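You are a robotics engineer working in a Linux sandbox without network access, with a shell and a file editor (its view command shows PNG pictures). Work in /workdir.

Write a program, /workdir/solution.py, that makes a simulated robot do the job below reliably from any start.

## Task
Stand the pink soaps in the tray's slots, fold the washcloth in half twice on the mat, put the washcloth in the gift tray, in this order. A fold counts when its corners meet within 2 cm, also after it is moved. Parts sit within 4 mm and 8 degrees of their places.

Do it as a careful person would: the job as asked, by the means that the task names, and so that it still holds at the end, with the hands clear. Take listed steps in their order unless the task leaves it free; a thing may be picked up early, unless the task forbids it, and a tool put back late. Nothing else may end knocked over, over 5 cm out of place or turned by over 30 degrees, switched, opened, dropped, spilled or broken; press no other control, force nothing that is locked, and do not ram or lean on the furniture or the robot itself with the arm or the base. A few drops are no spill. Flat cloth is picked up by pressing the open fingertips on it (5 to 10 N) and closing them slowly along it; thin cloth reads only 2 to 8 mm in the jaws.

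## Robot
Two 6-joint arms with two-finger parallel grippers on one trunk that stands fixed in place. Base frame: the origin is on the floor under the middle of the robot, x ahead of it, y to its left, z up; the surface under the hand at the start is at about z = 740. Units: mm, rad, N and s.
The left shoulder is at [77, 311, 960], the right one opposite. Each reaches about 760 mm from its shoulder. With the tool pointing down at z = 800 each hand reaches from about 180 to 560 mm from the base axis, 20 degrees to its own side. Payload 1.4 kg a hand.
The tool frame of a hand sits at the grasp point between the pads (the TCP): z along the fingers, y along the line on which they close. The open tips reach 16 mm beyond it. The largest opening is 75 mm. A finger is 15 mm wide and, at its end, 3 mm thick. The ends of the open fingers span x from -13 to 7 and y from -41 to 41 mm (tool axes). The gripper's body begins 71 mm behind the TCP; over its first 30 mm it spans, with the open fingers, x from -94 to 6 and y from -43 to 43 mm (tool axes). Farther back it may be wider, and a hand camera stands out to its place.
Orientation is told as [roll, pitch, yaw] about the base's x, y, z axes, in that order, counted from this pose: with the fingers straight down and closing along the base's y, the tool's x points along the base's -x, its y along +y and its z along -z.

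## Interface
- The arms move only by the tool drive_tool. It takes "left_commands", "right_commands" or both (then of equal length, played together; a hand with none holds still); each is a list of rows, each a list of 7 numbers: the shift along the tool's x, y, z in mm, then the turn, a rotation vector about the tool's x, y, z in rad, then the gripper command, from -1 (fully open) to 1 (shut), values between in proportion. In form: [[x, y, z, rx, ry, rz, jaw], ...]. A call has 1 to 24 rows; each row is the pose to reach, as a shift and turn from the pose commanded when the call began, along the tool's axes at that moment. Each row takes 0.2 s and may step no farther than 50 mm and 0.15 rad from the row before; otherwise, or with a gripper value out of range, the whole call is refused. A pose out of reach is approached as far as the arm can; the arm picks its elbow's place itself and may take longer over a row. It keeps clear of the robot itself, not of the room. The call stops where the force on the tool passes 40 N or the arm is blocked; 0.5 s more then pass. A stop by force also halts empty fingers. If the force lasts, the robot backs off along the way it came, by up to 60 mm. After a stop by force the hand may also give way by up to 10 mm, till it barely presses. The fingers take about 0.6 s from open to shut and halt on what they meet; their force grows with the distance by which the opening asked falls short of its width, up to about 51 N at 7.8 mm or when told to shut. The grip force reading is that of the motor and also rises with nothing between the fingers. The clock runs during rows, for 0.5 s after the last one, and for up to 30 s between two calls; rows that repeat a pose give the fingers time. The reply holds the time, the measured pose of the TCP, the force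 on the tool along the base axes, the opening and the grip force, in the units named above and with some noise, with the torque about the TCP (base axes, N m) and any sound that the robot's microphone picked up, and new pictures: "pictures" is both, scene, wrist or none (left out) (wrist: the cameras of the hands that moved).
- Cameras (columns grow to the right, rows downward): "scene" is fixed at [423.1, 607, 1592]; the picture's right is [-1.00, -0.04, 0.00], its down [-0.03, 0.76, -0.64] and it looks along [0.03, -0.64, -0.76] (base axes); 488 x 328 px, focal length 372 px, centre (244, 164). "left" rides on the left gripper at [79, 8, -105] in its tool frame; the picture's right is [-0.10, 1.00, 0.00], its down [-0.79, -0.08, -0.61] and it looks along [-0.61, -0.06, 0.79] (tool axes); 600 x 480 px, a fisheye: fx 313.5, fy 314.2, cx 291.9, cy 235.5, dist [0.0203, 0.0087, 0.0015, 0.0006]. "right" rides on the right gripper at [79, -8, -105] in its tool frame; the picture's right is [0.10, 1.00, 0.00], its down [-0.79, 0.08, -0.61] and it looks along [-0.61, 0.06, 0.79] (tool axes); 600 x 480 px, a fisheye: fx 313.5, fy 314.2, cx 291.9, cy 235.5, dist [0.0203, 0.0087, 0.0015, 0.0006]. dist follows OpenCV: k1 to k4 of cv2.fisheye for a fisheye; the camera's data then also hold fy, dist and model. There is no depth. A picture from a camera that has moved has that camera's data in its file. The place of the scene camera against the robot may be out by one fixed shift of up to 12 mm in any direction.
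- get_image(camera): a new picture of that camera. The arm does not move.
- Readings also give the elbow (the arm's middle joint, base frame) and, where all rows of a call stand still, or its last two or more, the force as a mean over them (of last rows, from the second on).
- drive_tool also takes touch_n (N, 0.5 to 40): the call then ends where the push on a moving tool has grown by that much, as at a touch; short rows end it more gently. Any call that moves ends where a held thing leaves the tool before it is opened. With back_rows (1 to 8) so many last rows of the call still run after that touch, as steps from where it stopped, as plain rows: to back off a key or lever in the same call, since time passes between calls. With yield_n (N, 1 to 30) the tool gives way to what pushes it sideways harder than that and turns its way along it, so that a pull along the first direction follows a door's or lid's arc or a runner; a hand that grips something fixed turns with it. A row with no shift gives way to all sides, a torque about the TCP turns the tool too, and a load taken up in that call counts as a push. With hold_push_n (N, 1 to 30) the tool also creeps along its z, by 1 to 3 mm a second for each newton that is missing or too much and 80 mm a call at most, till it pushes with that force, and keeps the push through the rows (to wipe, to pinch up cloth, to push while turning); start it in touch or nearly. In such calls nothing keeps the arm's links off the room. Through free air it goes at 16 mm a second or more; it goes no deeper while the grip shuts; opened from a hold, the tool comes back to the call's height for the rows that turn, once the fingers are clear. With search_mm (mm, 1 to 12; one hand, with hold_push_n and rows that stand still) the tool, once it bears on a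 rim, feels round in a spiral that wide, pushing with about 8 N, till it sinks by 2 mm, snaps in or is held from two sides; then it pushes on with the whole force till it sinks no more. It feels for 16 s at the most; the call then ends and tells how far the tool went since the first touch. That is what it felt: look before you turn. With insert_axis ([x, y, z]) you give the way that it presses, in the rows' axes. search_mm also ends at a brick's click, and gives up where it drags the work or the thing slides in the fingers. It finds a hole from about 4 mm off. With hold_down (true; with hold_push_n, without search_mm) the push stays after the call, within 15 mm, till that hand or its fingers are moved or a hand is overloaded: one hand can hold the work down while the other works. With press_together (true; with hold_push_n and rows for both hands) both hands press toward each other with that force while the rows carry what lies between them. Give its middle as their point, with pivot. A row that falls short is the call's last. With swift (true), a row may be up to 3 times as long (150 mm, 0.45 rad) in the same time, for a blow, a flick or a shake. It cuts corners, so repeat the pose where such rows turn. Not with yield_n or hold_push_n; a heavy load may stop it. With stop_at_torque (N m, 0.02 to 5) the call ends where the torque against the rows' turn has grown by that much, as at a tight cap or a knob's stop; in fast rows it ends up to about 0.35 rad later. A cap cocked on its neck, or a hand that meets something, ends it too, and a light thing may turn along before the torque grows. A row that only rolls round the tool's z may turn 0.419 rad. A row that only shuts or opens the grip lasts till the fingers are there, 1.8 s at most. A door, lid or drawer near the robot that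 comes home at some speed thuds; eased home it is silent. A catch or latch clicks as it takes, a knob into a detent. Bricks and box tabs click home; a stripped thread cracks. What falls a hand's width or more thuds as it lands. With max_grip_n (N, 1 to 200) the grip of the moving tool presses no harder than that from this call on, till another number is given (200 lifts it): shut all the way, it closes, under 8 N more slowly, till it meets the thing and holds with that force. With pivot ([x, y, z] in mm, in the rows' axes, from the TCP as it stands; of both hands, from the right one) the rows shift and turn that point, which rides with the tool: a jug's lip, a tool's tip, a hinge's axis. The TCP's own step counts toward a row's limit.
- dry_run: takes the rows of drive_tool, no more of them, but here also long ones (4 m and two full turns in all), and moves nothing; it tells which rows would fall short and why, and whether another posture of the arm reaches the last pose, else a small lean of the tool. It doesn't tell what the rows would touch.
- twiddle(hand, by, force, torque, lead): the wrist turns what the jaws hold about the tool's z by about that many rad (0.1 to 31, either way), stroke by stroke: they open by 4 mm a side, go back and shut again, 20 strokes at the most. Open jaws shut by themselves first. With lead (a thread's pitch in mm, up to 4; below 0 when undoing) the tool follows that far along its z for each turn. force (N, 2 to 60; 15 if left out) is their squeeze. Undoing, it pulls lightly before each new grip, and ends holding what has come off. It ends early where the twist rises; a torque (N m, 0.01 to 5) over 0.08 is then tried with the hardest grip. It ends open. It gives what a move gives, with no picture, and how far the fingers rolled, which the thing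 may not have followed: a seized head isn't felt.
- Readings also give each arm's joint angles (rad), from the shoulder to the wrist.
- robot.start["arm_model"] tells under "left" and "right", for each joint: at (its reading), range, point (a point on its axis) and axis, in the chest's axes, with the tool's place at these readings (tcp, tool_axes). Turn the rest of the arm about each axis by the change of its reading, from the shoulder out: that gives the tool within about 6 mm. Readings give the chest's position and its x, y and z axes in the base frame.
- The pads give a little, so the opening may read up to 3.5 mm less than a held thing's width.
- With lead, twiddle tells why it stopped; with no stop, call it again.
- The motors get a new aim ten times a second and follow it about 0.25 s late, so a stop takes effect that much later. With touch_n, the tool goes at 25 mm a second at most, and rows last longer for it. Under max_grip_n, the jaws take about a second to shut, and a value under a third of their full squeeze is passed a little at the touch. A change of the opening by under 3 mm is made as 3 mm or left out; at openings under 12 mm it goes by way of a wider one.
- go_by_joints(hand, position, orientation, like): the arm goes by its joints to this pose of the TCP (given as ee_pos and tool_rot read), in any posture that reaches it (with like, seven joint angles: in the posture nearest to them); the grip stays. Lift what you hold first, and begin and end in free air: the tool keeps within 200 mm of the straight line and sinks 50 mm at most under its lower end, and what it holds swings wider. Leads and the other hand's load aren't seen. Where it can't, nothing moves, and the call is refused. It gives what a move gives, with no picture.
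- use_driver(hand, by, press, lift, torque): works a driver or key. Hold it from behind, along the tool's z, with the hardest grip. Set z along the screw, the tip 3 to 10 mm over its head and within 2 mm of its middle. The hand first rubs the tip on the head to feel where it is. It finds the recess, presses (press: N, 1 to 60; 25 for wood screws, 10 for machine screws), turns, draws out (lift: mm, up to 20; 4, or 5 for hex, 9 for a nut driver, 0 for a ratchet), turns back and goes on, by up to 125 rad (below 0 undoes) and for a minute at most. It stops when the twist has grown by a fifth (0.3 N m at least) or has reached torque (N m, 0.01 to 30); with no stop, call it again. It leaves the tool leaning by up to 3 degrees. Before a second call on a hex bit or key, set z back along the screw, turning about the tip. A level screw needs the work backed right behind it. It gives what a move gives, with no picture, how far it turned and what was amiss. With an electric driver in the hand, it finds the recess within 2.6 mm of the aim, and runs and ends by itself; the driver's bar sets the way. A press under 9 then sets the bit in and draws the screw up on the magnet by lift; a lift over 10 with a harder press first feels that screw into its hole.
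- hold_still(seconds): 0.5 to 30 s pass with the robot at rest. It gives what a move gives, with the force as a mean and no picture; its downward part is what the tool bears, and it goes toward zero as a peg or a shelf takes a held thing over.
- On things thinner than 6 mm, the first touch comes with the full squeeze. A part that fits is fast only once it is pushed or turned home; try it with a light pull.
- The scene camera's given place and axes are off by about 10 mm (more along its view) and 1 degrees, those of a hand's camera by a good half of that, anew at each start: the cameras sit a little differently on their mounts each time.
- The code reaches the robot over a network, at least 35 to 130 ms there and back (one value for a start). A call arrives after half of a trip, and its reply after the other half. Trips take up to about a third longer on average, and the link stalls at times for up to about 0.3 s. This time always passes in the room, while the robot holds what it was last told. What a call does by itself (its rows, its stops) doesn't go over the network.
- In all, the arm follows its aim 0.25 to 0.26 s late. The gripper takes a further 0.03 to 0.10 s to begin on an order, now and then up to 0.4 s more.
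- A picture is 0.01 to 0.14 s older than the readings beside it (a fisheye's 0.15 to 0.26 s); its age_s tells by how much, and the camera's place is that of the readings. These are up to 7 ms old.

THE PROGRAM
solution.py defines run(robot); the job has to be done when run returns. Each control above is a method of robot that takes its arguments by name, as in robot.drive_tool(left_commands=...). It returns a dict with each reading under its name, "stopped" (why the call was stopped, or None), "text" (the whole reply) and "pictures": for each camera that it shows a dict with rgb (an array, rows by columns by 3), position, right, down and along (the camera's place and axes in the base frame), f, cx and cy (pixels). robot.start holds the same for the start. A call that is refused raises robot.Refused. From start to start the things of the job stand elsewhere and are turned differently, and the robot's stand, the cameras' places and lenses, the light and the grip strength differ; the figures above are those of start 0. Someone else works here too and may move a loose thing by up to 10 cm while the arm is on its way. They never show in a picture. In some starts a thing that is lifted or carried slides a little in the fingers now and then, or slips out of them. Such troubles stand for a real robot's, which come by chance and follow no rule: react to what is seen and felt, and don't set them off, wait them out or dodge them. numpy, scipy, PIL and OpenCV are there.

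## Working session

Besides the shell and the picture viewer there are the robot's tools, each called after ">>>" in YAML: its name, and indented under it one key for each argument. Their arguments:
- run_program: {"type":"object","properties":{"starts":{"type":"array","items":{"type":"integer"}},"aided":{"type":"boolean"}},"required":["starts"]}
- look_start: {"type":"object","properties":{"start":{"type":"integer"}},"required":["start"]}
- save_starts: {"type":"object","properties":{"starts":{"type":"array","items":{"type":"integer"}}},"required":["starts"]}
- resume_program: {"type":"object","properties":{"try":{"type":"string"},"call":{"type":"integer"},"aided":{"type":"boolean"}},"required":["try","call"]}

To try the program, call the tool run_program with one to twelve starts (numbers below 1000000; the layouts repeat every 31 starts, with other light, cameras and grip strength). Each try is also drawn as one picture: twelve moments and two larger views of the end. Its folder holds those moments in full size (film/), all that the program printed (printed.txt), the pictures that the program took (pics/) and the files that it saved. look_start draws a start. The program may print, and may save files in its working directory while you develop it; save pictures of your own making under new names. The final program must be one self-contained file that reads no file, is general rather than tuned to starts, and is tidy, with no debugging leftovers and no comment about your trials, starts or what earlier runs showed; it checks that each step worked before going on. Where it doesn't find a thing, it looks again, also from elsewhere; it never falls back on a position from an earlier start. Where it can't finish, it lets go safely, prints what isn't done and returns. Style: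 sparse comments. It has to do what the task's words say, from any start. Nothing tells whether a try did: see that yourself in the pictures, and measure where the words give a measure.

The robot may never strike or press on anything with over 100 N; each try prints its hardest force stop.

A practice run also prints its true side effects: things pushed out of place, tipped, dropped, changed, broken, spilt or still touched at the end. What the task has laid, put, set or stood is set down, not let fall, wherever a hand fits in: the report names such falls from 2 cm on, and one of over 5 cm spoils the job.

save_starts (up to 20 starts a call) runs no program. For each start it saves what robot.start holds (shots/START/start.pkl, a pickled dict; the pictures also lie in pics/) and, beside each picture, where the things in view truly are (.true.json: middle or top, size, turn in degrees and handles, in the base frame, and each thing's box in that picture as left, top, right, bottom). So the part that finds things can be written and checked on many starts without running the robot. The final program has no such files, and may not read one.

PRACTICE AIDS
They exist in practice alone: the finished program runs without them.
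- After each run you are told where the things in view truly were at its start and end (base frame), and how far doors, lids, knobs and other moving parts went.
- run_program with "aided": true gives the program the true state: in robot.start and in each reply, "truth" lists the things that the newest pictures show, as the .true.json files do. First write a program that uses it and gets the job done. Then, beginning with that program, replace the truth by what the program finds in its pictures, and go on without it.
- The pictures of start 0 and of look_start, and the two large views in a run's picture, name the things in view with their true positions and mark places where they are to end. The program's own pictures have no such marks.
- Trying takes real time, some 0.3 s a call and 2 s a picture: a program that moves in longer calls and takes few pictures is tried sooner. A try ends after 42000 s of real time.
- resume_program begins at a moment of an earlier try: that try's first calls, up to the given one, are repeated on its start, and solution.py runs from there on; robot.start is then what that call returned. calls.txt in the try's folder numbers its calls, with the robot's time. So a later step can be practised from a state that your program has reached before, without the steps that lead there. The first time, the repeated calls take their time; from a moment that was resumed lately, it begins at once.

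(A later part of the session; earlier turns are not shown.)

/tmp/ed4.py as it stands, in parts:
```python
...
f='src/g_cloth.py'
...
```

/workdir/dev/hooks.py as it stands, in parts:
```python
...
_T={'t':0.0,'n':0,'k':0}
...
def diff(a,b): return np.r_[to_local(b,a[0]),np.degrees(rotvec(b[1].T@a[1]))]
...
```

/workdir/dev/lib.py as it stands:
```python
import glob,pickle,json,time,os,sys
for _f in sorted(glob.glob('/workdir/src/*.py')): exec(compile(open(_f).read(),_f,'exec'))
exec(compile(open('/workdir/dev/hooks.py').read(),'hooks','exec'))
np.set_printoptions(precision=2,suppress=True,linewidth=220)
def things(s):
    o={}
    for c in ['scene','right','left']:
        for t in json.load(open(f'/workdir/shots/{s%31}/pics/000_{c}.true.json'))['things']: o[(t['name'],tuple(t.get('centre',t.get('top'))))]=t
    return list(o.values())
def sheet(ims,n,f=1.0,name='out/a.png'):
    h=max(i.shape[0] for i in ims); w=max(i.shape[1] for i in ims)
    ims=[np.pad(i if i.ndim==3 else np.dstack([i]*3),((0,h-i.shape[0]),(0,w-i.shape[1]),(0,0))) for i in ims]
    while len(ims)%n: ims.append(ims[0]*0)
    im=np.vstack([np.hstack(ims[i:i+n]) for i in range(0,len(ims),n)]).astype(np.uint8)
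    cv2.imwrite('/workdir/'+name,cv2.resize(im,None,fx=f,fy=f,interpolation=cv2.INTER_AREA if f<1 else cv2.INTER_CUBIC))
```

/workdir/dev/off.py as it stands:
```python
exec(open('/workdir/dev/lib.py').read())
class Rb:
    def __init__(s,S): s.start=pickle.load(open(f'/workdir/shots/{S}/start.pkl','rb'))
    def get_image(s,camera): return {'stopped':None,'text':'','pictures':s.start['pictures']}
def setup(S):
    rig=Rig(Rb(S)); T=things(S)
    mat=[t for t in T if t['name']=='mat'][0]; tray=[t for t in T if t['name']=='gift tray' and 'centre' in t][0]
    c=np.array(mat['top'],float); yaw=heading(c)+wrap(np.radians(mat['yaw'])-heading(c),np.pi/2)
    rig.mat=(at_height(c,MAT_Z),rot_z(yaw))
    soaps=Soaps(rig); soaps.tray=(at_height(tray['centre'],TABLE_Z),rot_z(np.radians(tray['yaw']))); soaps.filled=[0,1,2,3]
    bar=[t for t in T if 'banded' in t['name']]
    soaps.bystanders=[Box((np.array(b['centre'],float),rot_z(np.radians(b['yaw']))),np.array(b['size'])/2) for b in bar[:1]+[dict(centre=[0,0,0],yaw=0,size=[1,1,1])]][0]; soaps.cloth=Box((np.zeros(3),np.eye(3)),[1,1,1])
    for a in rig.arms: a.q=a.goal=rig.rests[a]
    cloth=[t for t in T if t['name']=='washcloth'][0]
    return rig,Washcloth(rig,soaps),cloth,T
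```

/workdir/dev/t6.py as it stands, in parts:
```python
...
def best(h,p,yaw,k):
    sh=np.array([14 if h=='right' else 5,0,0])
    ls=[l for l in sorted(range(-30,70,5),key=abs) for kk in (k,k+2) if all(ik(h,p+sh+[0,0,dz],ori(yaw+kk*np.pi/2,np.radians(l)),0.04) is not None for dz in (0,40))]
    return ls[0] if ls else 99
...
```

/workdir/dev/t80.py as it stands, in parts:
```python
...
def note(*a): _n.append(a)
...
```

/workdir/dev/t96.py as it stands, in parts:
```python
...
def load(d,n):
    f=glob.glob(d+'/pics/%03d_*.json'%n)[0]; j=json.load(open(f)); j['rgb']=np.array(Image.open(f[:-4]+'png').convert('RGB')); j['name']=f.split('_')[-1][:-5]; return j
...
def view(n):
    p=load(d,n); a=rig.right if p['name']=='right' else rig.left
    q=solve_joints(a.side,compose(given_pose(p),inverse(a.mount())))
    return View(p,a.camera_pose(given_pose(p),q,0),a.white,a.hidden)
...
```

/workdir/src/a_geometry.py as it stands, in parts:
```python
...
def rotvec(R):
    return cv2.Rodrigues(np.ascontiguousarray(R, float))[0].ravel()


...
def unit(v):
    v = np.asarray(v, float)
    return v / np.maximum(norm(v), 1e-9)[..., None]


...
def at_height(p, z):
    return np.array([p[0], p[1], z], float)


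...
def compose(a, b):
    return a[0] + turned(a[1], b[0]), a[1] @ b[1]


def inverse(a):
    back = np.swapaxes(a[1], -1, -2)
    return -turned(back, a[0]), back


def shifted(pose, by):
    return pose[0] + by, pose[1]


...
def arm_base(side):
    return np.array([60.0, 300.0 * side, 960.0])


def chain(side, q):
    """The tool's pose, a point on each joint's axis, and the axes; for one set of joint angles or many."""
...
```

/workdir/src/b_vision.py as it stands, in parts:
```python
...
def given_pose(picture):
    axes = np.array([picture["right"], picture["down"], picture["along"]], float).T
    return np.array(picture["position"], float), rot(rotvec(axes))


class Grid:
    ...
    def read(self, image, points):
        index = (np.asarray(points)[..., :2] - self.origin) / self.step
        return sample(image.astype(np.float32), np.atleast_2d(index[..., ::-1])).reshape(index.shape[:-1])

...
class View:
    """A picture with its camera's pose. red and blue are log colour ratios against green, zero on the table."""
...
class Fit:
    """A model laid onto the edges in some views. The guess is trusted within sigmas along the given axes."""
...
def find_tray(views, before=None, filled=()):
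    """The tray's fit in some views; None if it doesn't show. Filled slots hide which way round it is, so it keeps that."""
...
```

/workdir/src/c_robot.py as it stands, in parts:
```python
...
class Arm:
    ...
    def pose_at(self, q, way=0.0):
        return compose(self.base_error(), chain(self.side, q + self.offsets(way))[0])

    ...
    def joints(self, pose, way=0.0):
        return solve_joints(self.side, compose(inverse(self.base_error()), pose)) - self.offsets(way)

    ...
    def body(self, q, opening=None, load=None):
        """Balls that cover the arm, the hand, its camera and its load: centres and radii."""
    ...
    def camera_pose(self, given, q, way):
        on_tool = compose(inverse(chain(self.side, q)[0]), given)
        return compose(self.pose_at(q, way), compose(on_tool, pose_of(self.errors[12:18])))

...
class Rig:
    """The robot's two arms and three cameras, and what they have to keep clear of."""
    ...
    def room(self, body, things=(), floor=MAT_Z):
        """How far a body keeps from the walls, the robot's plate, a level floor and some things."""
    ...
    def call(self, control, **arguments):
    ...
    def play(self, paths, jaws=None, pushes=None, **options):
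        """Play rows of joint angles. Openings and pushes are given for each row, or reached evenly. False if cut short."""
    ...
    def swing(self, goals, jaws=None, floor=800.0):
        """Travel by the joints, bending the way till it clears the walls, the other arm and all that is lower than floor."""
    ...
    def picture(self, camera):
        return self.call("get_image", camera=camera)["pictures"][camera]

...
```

View /workdir/out/a.png

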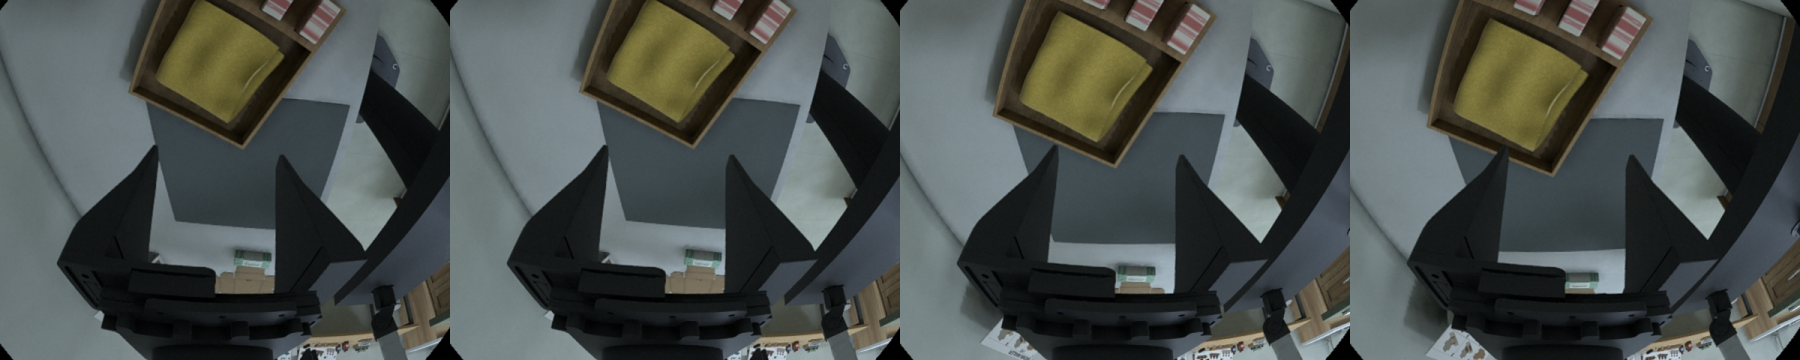

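```bash
cd /workdir
python3 - <<'EOF'
exec(open('/workdir/dev/off.py').read())
rig,w,cloth,T=setup(20)
for q in ([1,74,24,74,68,-46],[1,62,24,74,68,-46],[1,55,24,80,68,-46],[1,55,32,74,68,-46],[1,50,42,74,68,-46],[17,32,69,75,90,-62]):
    q=np.radians(q); p,R=chain(-1,q)[0]; print(p,R[:,2],rig.room(rig.right.body(q),floor=800))
EOF
cat > exp/e46.py <<'EOF'
def run(robot):
    rig=Rig(robot); cal=pickle.load(open('/workdir/ck/cal_469.5_674.2_1356.7.pkl','rb'))
    for a in rig.arms: a.__dict__.update(cal[a.name])
    rig.mat=cal['scene'][2]; tray=pickle.load(open('/workdir/ck/tray_482.2_645.3_1351.1.pkl','rb'))[0]; a=rig.right
    look=np.radians([12,25,71,66,104,-55.])
    def measure(tag,n):
        for k in range(n):
            v=rig.view(a); f=find_tray([v],tray,[0,1,2,3])
            if f: f=Fit([v],functools.partial(tray_model,filled=[0,1,2,3]),f.pose,[60,60,60,.2,.2,.2],(20,14,12,8,6,4,3,3))
            note(tag,k,np.degrees(a.q).round(1),f and (diff(f.pose,tray),f.support),a.force)
            if k<n-1: rig.call('hold_still',seconds=0.5)
    rig.call('hold_still',seconds=2)
    rig.swing({a:look}); measure('plain',2)
    for q in ([1,50,42,74,68,-46],[1,55,32,74,68,-46],[1,58,27,78,68,-46],[1,60,24,78,68,-46],[1,60,22,78,68,-46]):
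        ok=rig.swing({a:np.radians(q)}); r=rig.call('hold_still',seconds=2); note('at',q,ok,np.degrees(a.q).round(1),a.force)
        ok=rig.swing({a:look}); note('back',ok)
        if not ok: note('again',rig.swing({a:look}))
        measure('after %d'%q[2],3)
EOF
python3 dev/build.py exp/e46.py
```

```text
[ 587.22 -257.84  816.12] [ 0.12  0.38 -0.92] -7.503136364070315
[ 606.04 -257.51  924.86] [ 0.31  0.38 -0.87] 56.31349752515837
[ 582.14 -257.93  982.01] [ 0.33  0.38 -0.87] 65.47472639889213
[ 586.38 -257.86  947.24] [ 0.3   0.38 -0.88] 65.47472639889213
[ 556.95 -258.37  940.8 ] [ 0.22  0.38 -0.9 ] 71.56530965241552
[ 461.53 -217.86  954.88] [ 0.07  0.02 -1.  ] 89.62823246176549
```

>>> resume_program:
  try: "086_start144"
  call: 402

```text
start 144: the program ran to its end; ended at 868 s after 48 calls; force stops 0; side effects: none; picture: runs/091_start144/film.png
truly, at the start (base frame, mm): gift tray middle [516.0, -243.0, 756.0], turned -120.0 degrees; guest soap middle [408.0, 233.0, 767.0], turned -107.0 degrees; guest soap middle [639.0, 231.0, 767.0], turned 157.0 degrees; guest soap middle [473.0, 234.0, 767.0], turned -81.0 degrees; guest soap middle [552.0, 321.0, 767.0], turned 103.0 degrees; washcloth middle [441.0, 23.0, 760.0], its own corners [[454.0, 25.0, 745.0], [529.0, -59.0, 745.0], [321.0, 30.0, 745.0], [446.0, 162.0, 746.0]], 40% lying open; mat top [488.0, 10.0, 742.0], turned -90.0 degrees; gift tray top [533.0, -213.0, 747.0], turned -120.0 degrees; banded soap bar middle [448.0, 320.0, 755.0], turned -4.0 degrees; brown mailer right inner wall middle [447.0, 413.0, 741.0], turned to -0.0 degrees (shut 90.0, open 0.0); brown mailer right wall top middle [447.0, 443.0, 741.0], turned to -0.0 degrees (shut 90.0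, open 0.0); brown mailer right front ear middle [370.0, 483.0, 741.0], turned to -0.0 degrees (shut 90.0, open 0.0)
truly, at the end (base frame, mm): gift tray middle [516.0, -243.0, 757.0], turned -120.0 degrees; guest soap middle [533.0, -362.0, 772.0], turned -119.0 degrees; guest soap middle [403.0, -287.0, 772.0], turned -120.0 degrees; guest soap middle [490.0, -336.0, 772.0], turned -119.0 degrees; guest soap middle [447.0, -312.0, 772.0], turned 61.0 degrees; washcloth middle [528.0, -216.0, 760.0], its own corners [[440.0, -230.0, 757.0], [438.0, -233.0, 763.0], [445.0, -245.0, 771.0], [435.0, -228.0, 752.0]], 27% lying open; mat top [488.0, 10.0, 742.0], turned -90.0 degrees; gift tray top [532.0, -213.0, 747.0], turned -120.0 degrees; brown mailer right front ear middle [370.0, 483.0, 741.0], turned to -0.0 degrees (shut 90.0, open 0.0); banded soap bar middle [448.0, 320.0, 755.0], turned -4.0 degrees; brown mailer right inner wall middle [447.0, 413.0, 741.0], turned to -0.0 degrees (shut 90.0, open 0.0); brown mailer right wall top middle [447.0, 443.0, 741.0], turned to -0.0 degrees (shut 90.0, open 0.0); brown mailer right outer wall middle [447.0, 474.0, 741.0], turned to -0.0 degrees (shut 90.0, open 0.0); brown mailer front wall middle [369.0, 590.0, 741.0], turned to 0.0 degrees (shut 90.0, open 0.0); brown mailer middle [447.0, 590.0, 741.0], turned -90.0 degrees; brown mailer right back ear middle [525.0, 482.0, 741.0], turned to 0.0 degrees (shut 90.0, open 0.0)
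truly, parts that move: brown mailer right inner wall turns from 90 (shut) to 0 (open) degrees: -0 at the start, -0 to -0 on the way, -0 at the end; brown mailer right wall top turns from 90 (shut) to 0 (open) degrees: -0 at the start, -0 to -0 on the way, -0 at the end; brown mailer right front ear turns from 90 (shut) to 0 (open) degrees: -0 at the start, -0 to -0 on the way, -0 at the end; brown mailer right outer wall turns from 90 (shut) to 0 (open) degrees: -0 at the start, -0 to -0 on the way, -0 at the end; brown mailer front wall turns from 90 (shut) to 0 (open) degrees: 0 at the start, 0 to 0 on the way, 0 at the end; brown mailer right back ear turns from 90 (shut) to 0 (open) degrees: 0 at the start, 0 to 0 on the way, 0 at the end
```

```bash
cd /workdir; cut -c1-250 runs/091_start144/log.txt
```

```text
[6 810s] plain 0 [ 12.6  24.1  72.5  65.  104.6 -55.2] (array([ 1.42,  1.33,  1.58, -0.04,  0.56,  0.02]), 160) [6.  1.5 2.1]
[8 812s] plain 1 [ 12.6  24.1  72.5  65.1 104.6 -55.2] (array([ 1.76,  0.85,  1.29, -0.05,  0.51,  0.01]), 159) [3.5  1.34 1.56]
[10 817s] at [1, 50, 42, 74, 68, -46] True [  1.1  49.2  43.4  73.   68.2 -46.3] [-5.87  0.59 -1.81]
[11 819s] back True
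[12 819s] after 42 0 [ 12.1  25.1  71.   66.2 104.1 -55.1] (array([ 1.16,  0.62,  1.12, -0.05,  0.41,  0.16]), 158) [4.9 1.5 1.2]
[14 821s] after 42 1 [ 12.1  25.1  71.   66.2 104.1 -55.1] (array([ 1.02,  0.55,  1.1 , -0.09,  0.45,  0.18]), 157) [4.05 0.88 1.52]
[16 823s] after 42 2 [ 12.1  25.   71.   66.2 104.1 -55.1] (array([ 1.02,  0.47,  1.07, -0.12,  0.45,  0.18]), 160) [3.92 0.62 1.63]
[18 828s] at [1, 55, 32, 74, 68, -46] True [  0.9  54.5  33.1  73.2  68.1 -46.1] [-7.72  0.58 -2.6 ]
[19 830s] back True
[20 830s] after 32 0 [ 12.1  24.8  70.3  66.1 103.9 -55.2] (array([ 7.24, -5.79, -4.6 , -0.93, -0.24,  0.18]), 157) [4.8 1.4 3.2]
[22 832s] after 32 1 [ 12.1  24.8  70.9  66.1 103.9 -55.1] (array([ 0.92,  0.13,  1.14, -0.12,  0.47,  0.17]), 157) [4.58 0.69 2.1 ]
[24 834s] after 32 2 [ 12.1  24.8  70.9  66.1 103.9 -55.1] (array([ 0.77,  0.15,  1.05, -0.15,  0.41,  0.15]), 156) [4.41 1.02 1.98]
[26 839s] at [1, 58, 27, 78, 68, -46] True [  0.9  56.7  29.6  76.6  68.  -46.1] [-7.89  0.26 -2.25]
[27 841s] back True
[28 841s] after 27 0 [ 12.1  24.9  70.8  66.  104.  -55. ] (array([ 18.06, -18.82, -15.9 ,  -2.6 ,  -1.62,   0.17]), 158) [5.  0.9 1.9]
[30 843s] after 27 1 [ 12.1  24.9  71.   66.  104.  -55. ] (array([ 1.18,  0.26,  1.15, -0.11,  0.52,  0.2 ]), 159) [4.88 1.35 2.36]
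[32 845s] after 27 2 [ 12.1  24.9  71.   66.  104.  -55. ] (array([ 1.21,  0.32,  1.13, -0.09,  0.54,  0.17]), 158) [5.   1.16 2.38]
[34 850s] at [1, 60, 24, 78, 68, -46] True [  0.9  57.4  28.5  75.6  68.2 -46.2] [-8.94  0.26 -2.07]
[35 853s] back True
[36 853s] after 24 0 [ 12.   24.8  71.3  65.9 103.9 -54.8] None [7.3 2.4 2.5]
[38 854s] after 24 1 [ 12.   24.8  71.5  65.9 103.9 -54.8] (array([ 0.95,  0.54,  0.83, -0.17,  0.44,  0.21]), 158) [5.09 1.2  2.2 ]
[40 856s] after 24 2 [ 12.1  24.8  71.5  65.9 103.9 -54.8] (array([ 1.07,  0.53,  0.84, -0.17,  0.44,  0.2 ]), 159) [5.12 1.22 2.26]
[42 862s] at [1, 60, 22, 78, 68, -46] True [  1.   59.   24.1  75.2  68.4 -46.3] [-9.26  0.3  -2.96]
[43 864s] back True
[44 864s] after 22 0 [ 12.   24.8  70.7  66.5 103.5 -55. ] None [6.8 1.7 3.5]
[46 866s] after 22 1 [ 12.   24.8  70.9  66.4 103.5 -55. ] (array([ 1.51, -0.07,  0.77, -0.21,  0.4 ,  0.23]), 161) [5.13 1.06 2.65]
[48 868s] after 22 2 [ 12.   24.8  70.9  66.4 103.5 -55. ] (array([ 1.1 ,  0.62,  1.17, -0.08,  0.46,  0.17]), 160) [4.73 0.9  1.92]
```

```bash
cd /workdir; cat > exp/e46.py <<'EOF'
def run(robot):
    rig=Rig(robot); cal=pickle.load(open('/workdir/ck/cal_469.5_674.2_1356.7.pkl','rb'))
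    for a in rig.arms: a.__dict__.update(cal[a.name])
    rig.mat=cal['scene'][2]; tray=pickle.load(open('/workdir/ck/tray_482.2_645.3_1351.1.pkl','rb'))[0]; a=rig.right
    look=np.radians([8,30,71,60,110,-62.]); P=a.pose_at(look); out=unit(at_height(P[0]-arm_base(-1),0))
    Q=np.array([a.joints(shifted(P,s*out)) for s in np.arange(0,220,0.5)])
    def at(deg): return Q[np.abs(Q[:,2]-np.radians(deg)).argmin()]
    shots=[]
    def shoot(tag): shots.append((tag,_T['t'],rig.picture('right'),a.q,a.way[0]))
    def go(deg,rows):
        q0=a.goal; ok=rig.play({a:[q0+(at(deg)-q0)*t for t in np.linspace(0,1,rows+1)[1:]]}); shoot('-> %d in %d %s'%(deg,rows,ok))
    def wait(n):
        for k in range(n): rig.call('hold_still',seconds=0.5); shoot('   wait')
    rig.call('hold_still',seconds=2); rig.swing({a:look}); shoot('look')
    go(28,10); wait(2); go(45,3); wait(3)
    go(28,4); wait(2); go(45,12); wait(1); go(71,5); wait(1)
    go(28,10); wait(2); go(71,7); wait(3)
    go(28,10); go(71,7); wait(2)
    go(37,10); wait(2); go(71,6); wait(1)
    for tag,t,p,q,way in shots:
        v=View(p,a.camera_pose(given_pose(p),q,way),a.white,a.hidden); f=find_tray([v],tray,[0,1,2,3]); best=None
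        for g in ([f.pose] if f else [])+[shifted(tray,np.array(d,float)) for d in itertools.product((-50,0,50),(-50,0,50),(-50,0))][:0 if f else 99]:
            h=Fit([v],functools.partial(tray_model,filled=[0,1,2,3]),g,[60,60,60,.2,.2,.2],(30,20,14,12,8,6,4,3,3))
            if best is None or h.support>best.support: best=h
        true=compose(compose(tray,inverse(best.pose)),a.pose_at(q,way))
        note(tag,'t %.1f'%t,np.degrees(q).round(1),'hand off by',(true[0]-a.pose_at(q,way)[0]).round(),np.degrees(rotvec(true[1]@a.pose_at(q,way)[1].T)).round(1),best.support)
EOF
python3 dev/build.py exp/e46.py
```

```text
(no output)
```

>>> resume_program:
  try: "086_start144"
  call: 402

```text
start 144: the program ran to its end; ended at 858 s after 66 calls; force stops 0; side effects: none; picture: runs/092_start144/film.png
truly, at the start (base frame, mm): gift tray middle [516.0, -243.0, 756.0], turned -120.0 degrees; guest soap middle [408.0, 233.0, 767.0], turned -107.0 degrees; guest soap middle [639.0, 231.0, 767.0], turned 157.0 degrees; guest soap middle [473.0, 234.0, 767.0], turned -81.0 degrees; guest soap middle [552.0, 321.0, 767.0], turned 103.0 degrees; washcloth middle [441.0, 23.0, 760.0], its own corners [[454.0, 25.0, 745.0], [529.0, -59.0, 745.0], [321.0, 30.0, 745.0], [446.0, 162.0, 746.0]], 40% lying open; mat top [488.0, 10.0, 742.0], turned -90.0 degrees; gift tray top [533.0, -213.0, 747.0], turned -120.0 degrees; banded soap bar middle [448.0, 320.0, 755.0], turned -4.0 degrees; brown mailer right inner wall middle [447.0, 413.0, 741.0], turned to -0.0 degrees (shut 90.0, open 0.0); brown mailer right wall top middle [447.0, 443.0, 741.0], turned to -0.0 degrees (shut 90.0, open 0.0); brown mailer right front ear middle [370.0, 483.0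, 741.0], turned to -0.0 degrees (shut 90.0, open 0.0)
truly, at the end (base frame, mm): gift tray middle [516.0, -243.0, 757.0], turned -120.0 degrees; guest soap middle [533.0, -362.0, 772.0], turned -119.0 degrees; guest soap middle [403.0, -287.0, 772.0], turned -120.0 degrees; guest soap middle [490.0, -336.0, 772.0], turned -119.0 degrees; guest soap middle [447.0, -312.0, 772.0], turned 61.0 degrees; washcloth middle [528.0, -216.0, 760.0], its own corners [[440.0, -230.0, 757.0], [438.0, -233.0, 763.0], [445.0, -245.0, 771.0], [435.0, -228.0, 752.0]], 27% lying open; mat top [488.0, 10.0, 742.0], turned -90.0 degrees; gift tray top [532.0, -213.0, 747.0], turned -120.0 degrees; brown mailer right front ear middle [370.0, 483.0, 741.0], turned to -0.0 degrees (shut 90.0, open 0.0); banded soap bar middle [448.0, 320.0, 755.0], turned -4.0 degrees; brown mailer right inner wall middle [447.0, 413.0, 741.0], turned to -0.0 degrees (shut 90.0, open 0.0); brown mailer right wall top middle [447.0, 443.0, 741.0], turned to -0.0 degrees (shut 90.0, open 0.0); brown mailer right outer wall middle [447.0, 474.0, 741.0], turned to -0.0 degrees (shut 90.0, open 0.0); brown mailer front wall middle [369.0, 590.0, 741.0], turned to 0.0 degrees (shut 90.0, open 0.0); brown mailer middle [447.0, 590.0, 741.0], turned -90.0 degrees; brown mailer right back ear middle [525.0, 482.0, 741.0], turned to 0.0 degrees (shut 90.0, open 0.0)
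truly, parts that move: brown mailer right inner wall turns from 90 (shut) to 0 (open) degrees: -0 at the start, -0 to -0 on the way, -0 at the end; brown mailer right wall top turns from 90 (shut) to 0 (open) degrees: -0 at the start, -0 to -0 on the way, -0 at the end; brown mailer right front ear turns from 90 (shut) to 0 (open) degrees: -0 at the start, -0 to -0 on the way, -0 at the end; brown mailer right outer wall turns from 90 (shut) to 0 (open) degrees: -0 at the start, -0 to -0 on the way, -0 at the end; brown mailer front wall turns from 90 (shut) to 0 (open) degrees: 0 at the start, 0 to 0 on the way, 0 at the end; brown mailer right back ear turns from 90 (shut) to 0 (open) degrees: 0 at the start, 0 to 0 on the way, 0 at the end
```

```bash
cd /workdir; cut -c1-250 runs/092_start144/log.txt
```

```text
[66 858s] look t 810.2 [  8.4  29.4  72.1  58.9 110.1 -62.4] hand off by [ 0.  4. -1.] [-0.3  0.3 -0. ] 140
[66 858s] -> 28 in 10 True t 813.0 [  6.6  52.8  32.9  74.7 110.1 -64. ] hand off by [-2.  2. -6.] [-0.2  1.  -0. ] 135
[66 858s]    wait t 814.2 [  6.5  52.8  32.7  74.7 110.1 -64. ] hand off by [-1.  2. -4.] [-0.1  0.5 -0. ] 133
[66 858s]    wait t 815.4 [  6.5  52.8  32.7  74.7 110.1 -64. ] hand off by [-1.  2. -3.] [-0.2  0.5 -0. ] 134
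[66 858s] -> 45 in 3 True t 816.7 [  6.9  45.3  44.6  70.2 110.1 -63.6] hand off by [5. 2. 4.] [-0.1 -0.8 -0. ] 134
[66 858s]    wait t 817.9 [  6.9  45.3  44.9  70.2 110.1 -63.6] hand off by [ 1.  2. -2.] [-0.4  0.4 -0.1] 132
[66 858s]    wait t 819.1 [  6.9  45.3  44.9  70.2 110.1 -63.6] hand off by [ 1.  2. -2.] [-0.4  0.4 -0. ] 134
[66 858s]    wait t 820.3 [  6.9  45.3  44.9  70.2 110.1 -63.6] hand off by [ 1.  3. -2.] [-0.5  0.4 -0.1] 132
[66 858s] -> 28 in 4 True t 822.0 [  6.6  53.2  31.3  75.6 110.1 -63.8] hand off by [ -4.   2. -10.] [-0.3  1.5 -0.1] 135
[66 858s]    wait t 823.2 [  6.6  53.2  31.1  75.6 110.1 -63.8] hand off by [-1.  2. -3.] [-0.2  0.4  0. ] 134
[66 858s]    wait t 824.4 [  6.6  53.2  31.1  75.6 110.1 -63.8] hand off by [-1.  2. -3.] [-0.2  0.4 -0. ] 133
[66 858s] -> 45 in 12 True t 827.5 [  6.9  45.   46.6  69.1 109.8 -63.7] hand off by [ 2.  1. -3.] [-0.2  0.6  0. ] 133
[66 858s]    wait t 828.7 [  6.9  45.   46.6  69.1 109.8 -63.7] hand off by [ 2.  2. -3.] [-0.3  0.5 -0. ] 134
[66 858s] -> 71 in 5 True t 830.4 [  8.2  29.4  72.   59.5 110.  -62. ] hand off by [ 1.  3. -1.] [-0.5  0.2 -0.1] 136
[66 858s]    wait t 831.6 [  8.2  29.4  72.   59.5 110.  -62. ] hand off by [ 0.  3. -1.] [-0.5  0.1 -0.2] 138
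[66 858s] -> 28 in 10 True t 834.3 [  6.6  52.6  33.5  74.4 109.9 -64. ] hand off by [-1.  2. -3.] [-0.2  0.4  0. ] 132
[66 858s]    wait t 835.5 [  6.6  52.7  32.4  74.9 109.9 -64. ] hand off by [-1.  3. -3.] [-0.3  0.4 -0. ] 132
[66 858s]    wait t 836.7 [  6.6  52.7  32.4  74.9 109.9 -64. ] hand off by [-1.  4. -2.] [-0.6  0.4  0. ] 133
[66 858s] -> 71 in 7 True t 838.9 [  8.1  29.4  71.8  59.4 110.  -62.3] hand off by [5. 4. 7.] [-0.4 -1.  -0.1] 138
[66 858s]    wait t 840.1 [  8.1  29.5  72.1  59.4 110.  -62.3] hand off by [ 1.  3. -1.] [-0.6  0.2 -0.1] 139
[66 858s]    wait t 841.3 [  8.1  29.5  72.1  59.4 110.  -62.3] hand off by [ 1.  3. -1.] [-0.5  0.2 -0.1] 139
[66 858s]    wait t 842.5 [  8.1  29.4  72.1  59.4 110.  -62.3] hand off by [ 1.  3. -1.] [-0.5  0.2 -0.1] 140
[66 858s] -> 28 in 10 True t 845.2 [  6.5  52.6  33.5  74.7 110.  -63.8] hand off by [-2.  2. -6.] [-0.3  1.  -0. ] 132
[66 858s] -> 71 in 7 True t 847.3 [  8.1  29.3  72.1  59.  110.2 -62.5] hand off by [4. 4. 4.] [-0.4 -0.7 -0.1] 136
[66 858s]    wait t 848.5 [  8.1  29.3  72.3  59.  110.2 -62.5] hand off by [ 1.  4. -1.] [-0.6  0.2 -0.1] 141
[66 858s]    wait t 849.7 [  8.1  29.2  72.6  58.9 110.2 -62.5] hand off by [ 1.  3. -1.] [-0.5  0.2 -0.1] 137
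[66 858s] -> 37 in 10 True t 852.4 [  6.6  48.3  40.5  71.  110.1 -63.8] hand off by [ 0.  3. -1.] [-0.4  0.4 -0. ] 130
[66 858s]    wait t 853.6 [  6.6  48.3  40.5  71.  110.1 -63.8] hand off by [ 1.  3. -1.] [-0.4  0.3 -0. ] 130
[66 858s]    wait t 854.8 [  6.6  48.3  40.5  71.  110.1 -63.8] hand off by [ 1.  3. -2.] [-0.3  0.3 -0. ] 128
[66 858s] -> 71 in 6 True t 856.7 [  8.2  29.2  72.5  59.1 110.4 -62.3] hand off by [ 1.  3. -1.] [-0.5  0.3 -0.1] 138
[66 858s]    wait t 857.9 [  8.2  29.2  72.5  59.1 110.4 -62.3] hand off by [ 1.  3. -1.] [-0.5  0.2 -0.1] 133
```

```bash
cd /workdir; ls; wc -l src/*.py
```

```text
ck
dev
exp
old
out
pics
runs
shots
solution.py
src
start0
   210 src/a_geometry.py
   549 src/b_vision.py
   544 src/c_robot.py
   485 src/d_soaps.py
   190 src/e_cloth_sight.py
   242 src/f_cloth_plan.py
   428 src/g_cloth.py
    21 src/h_main.py
  2669 total
```

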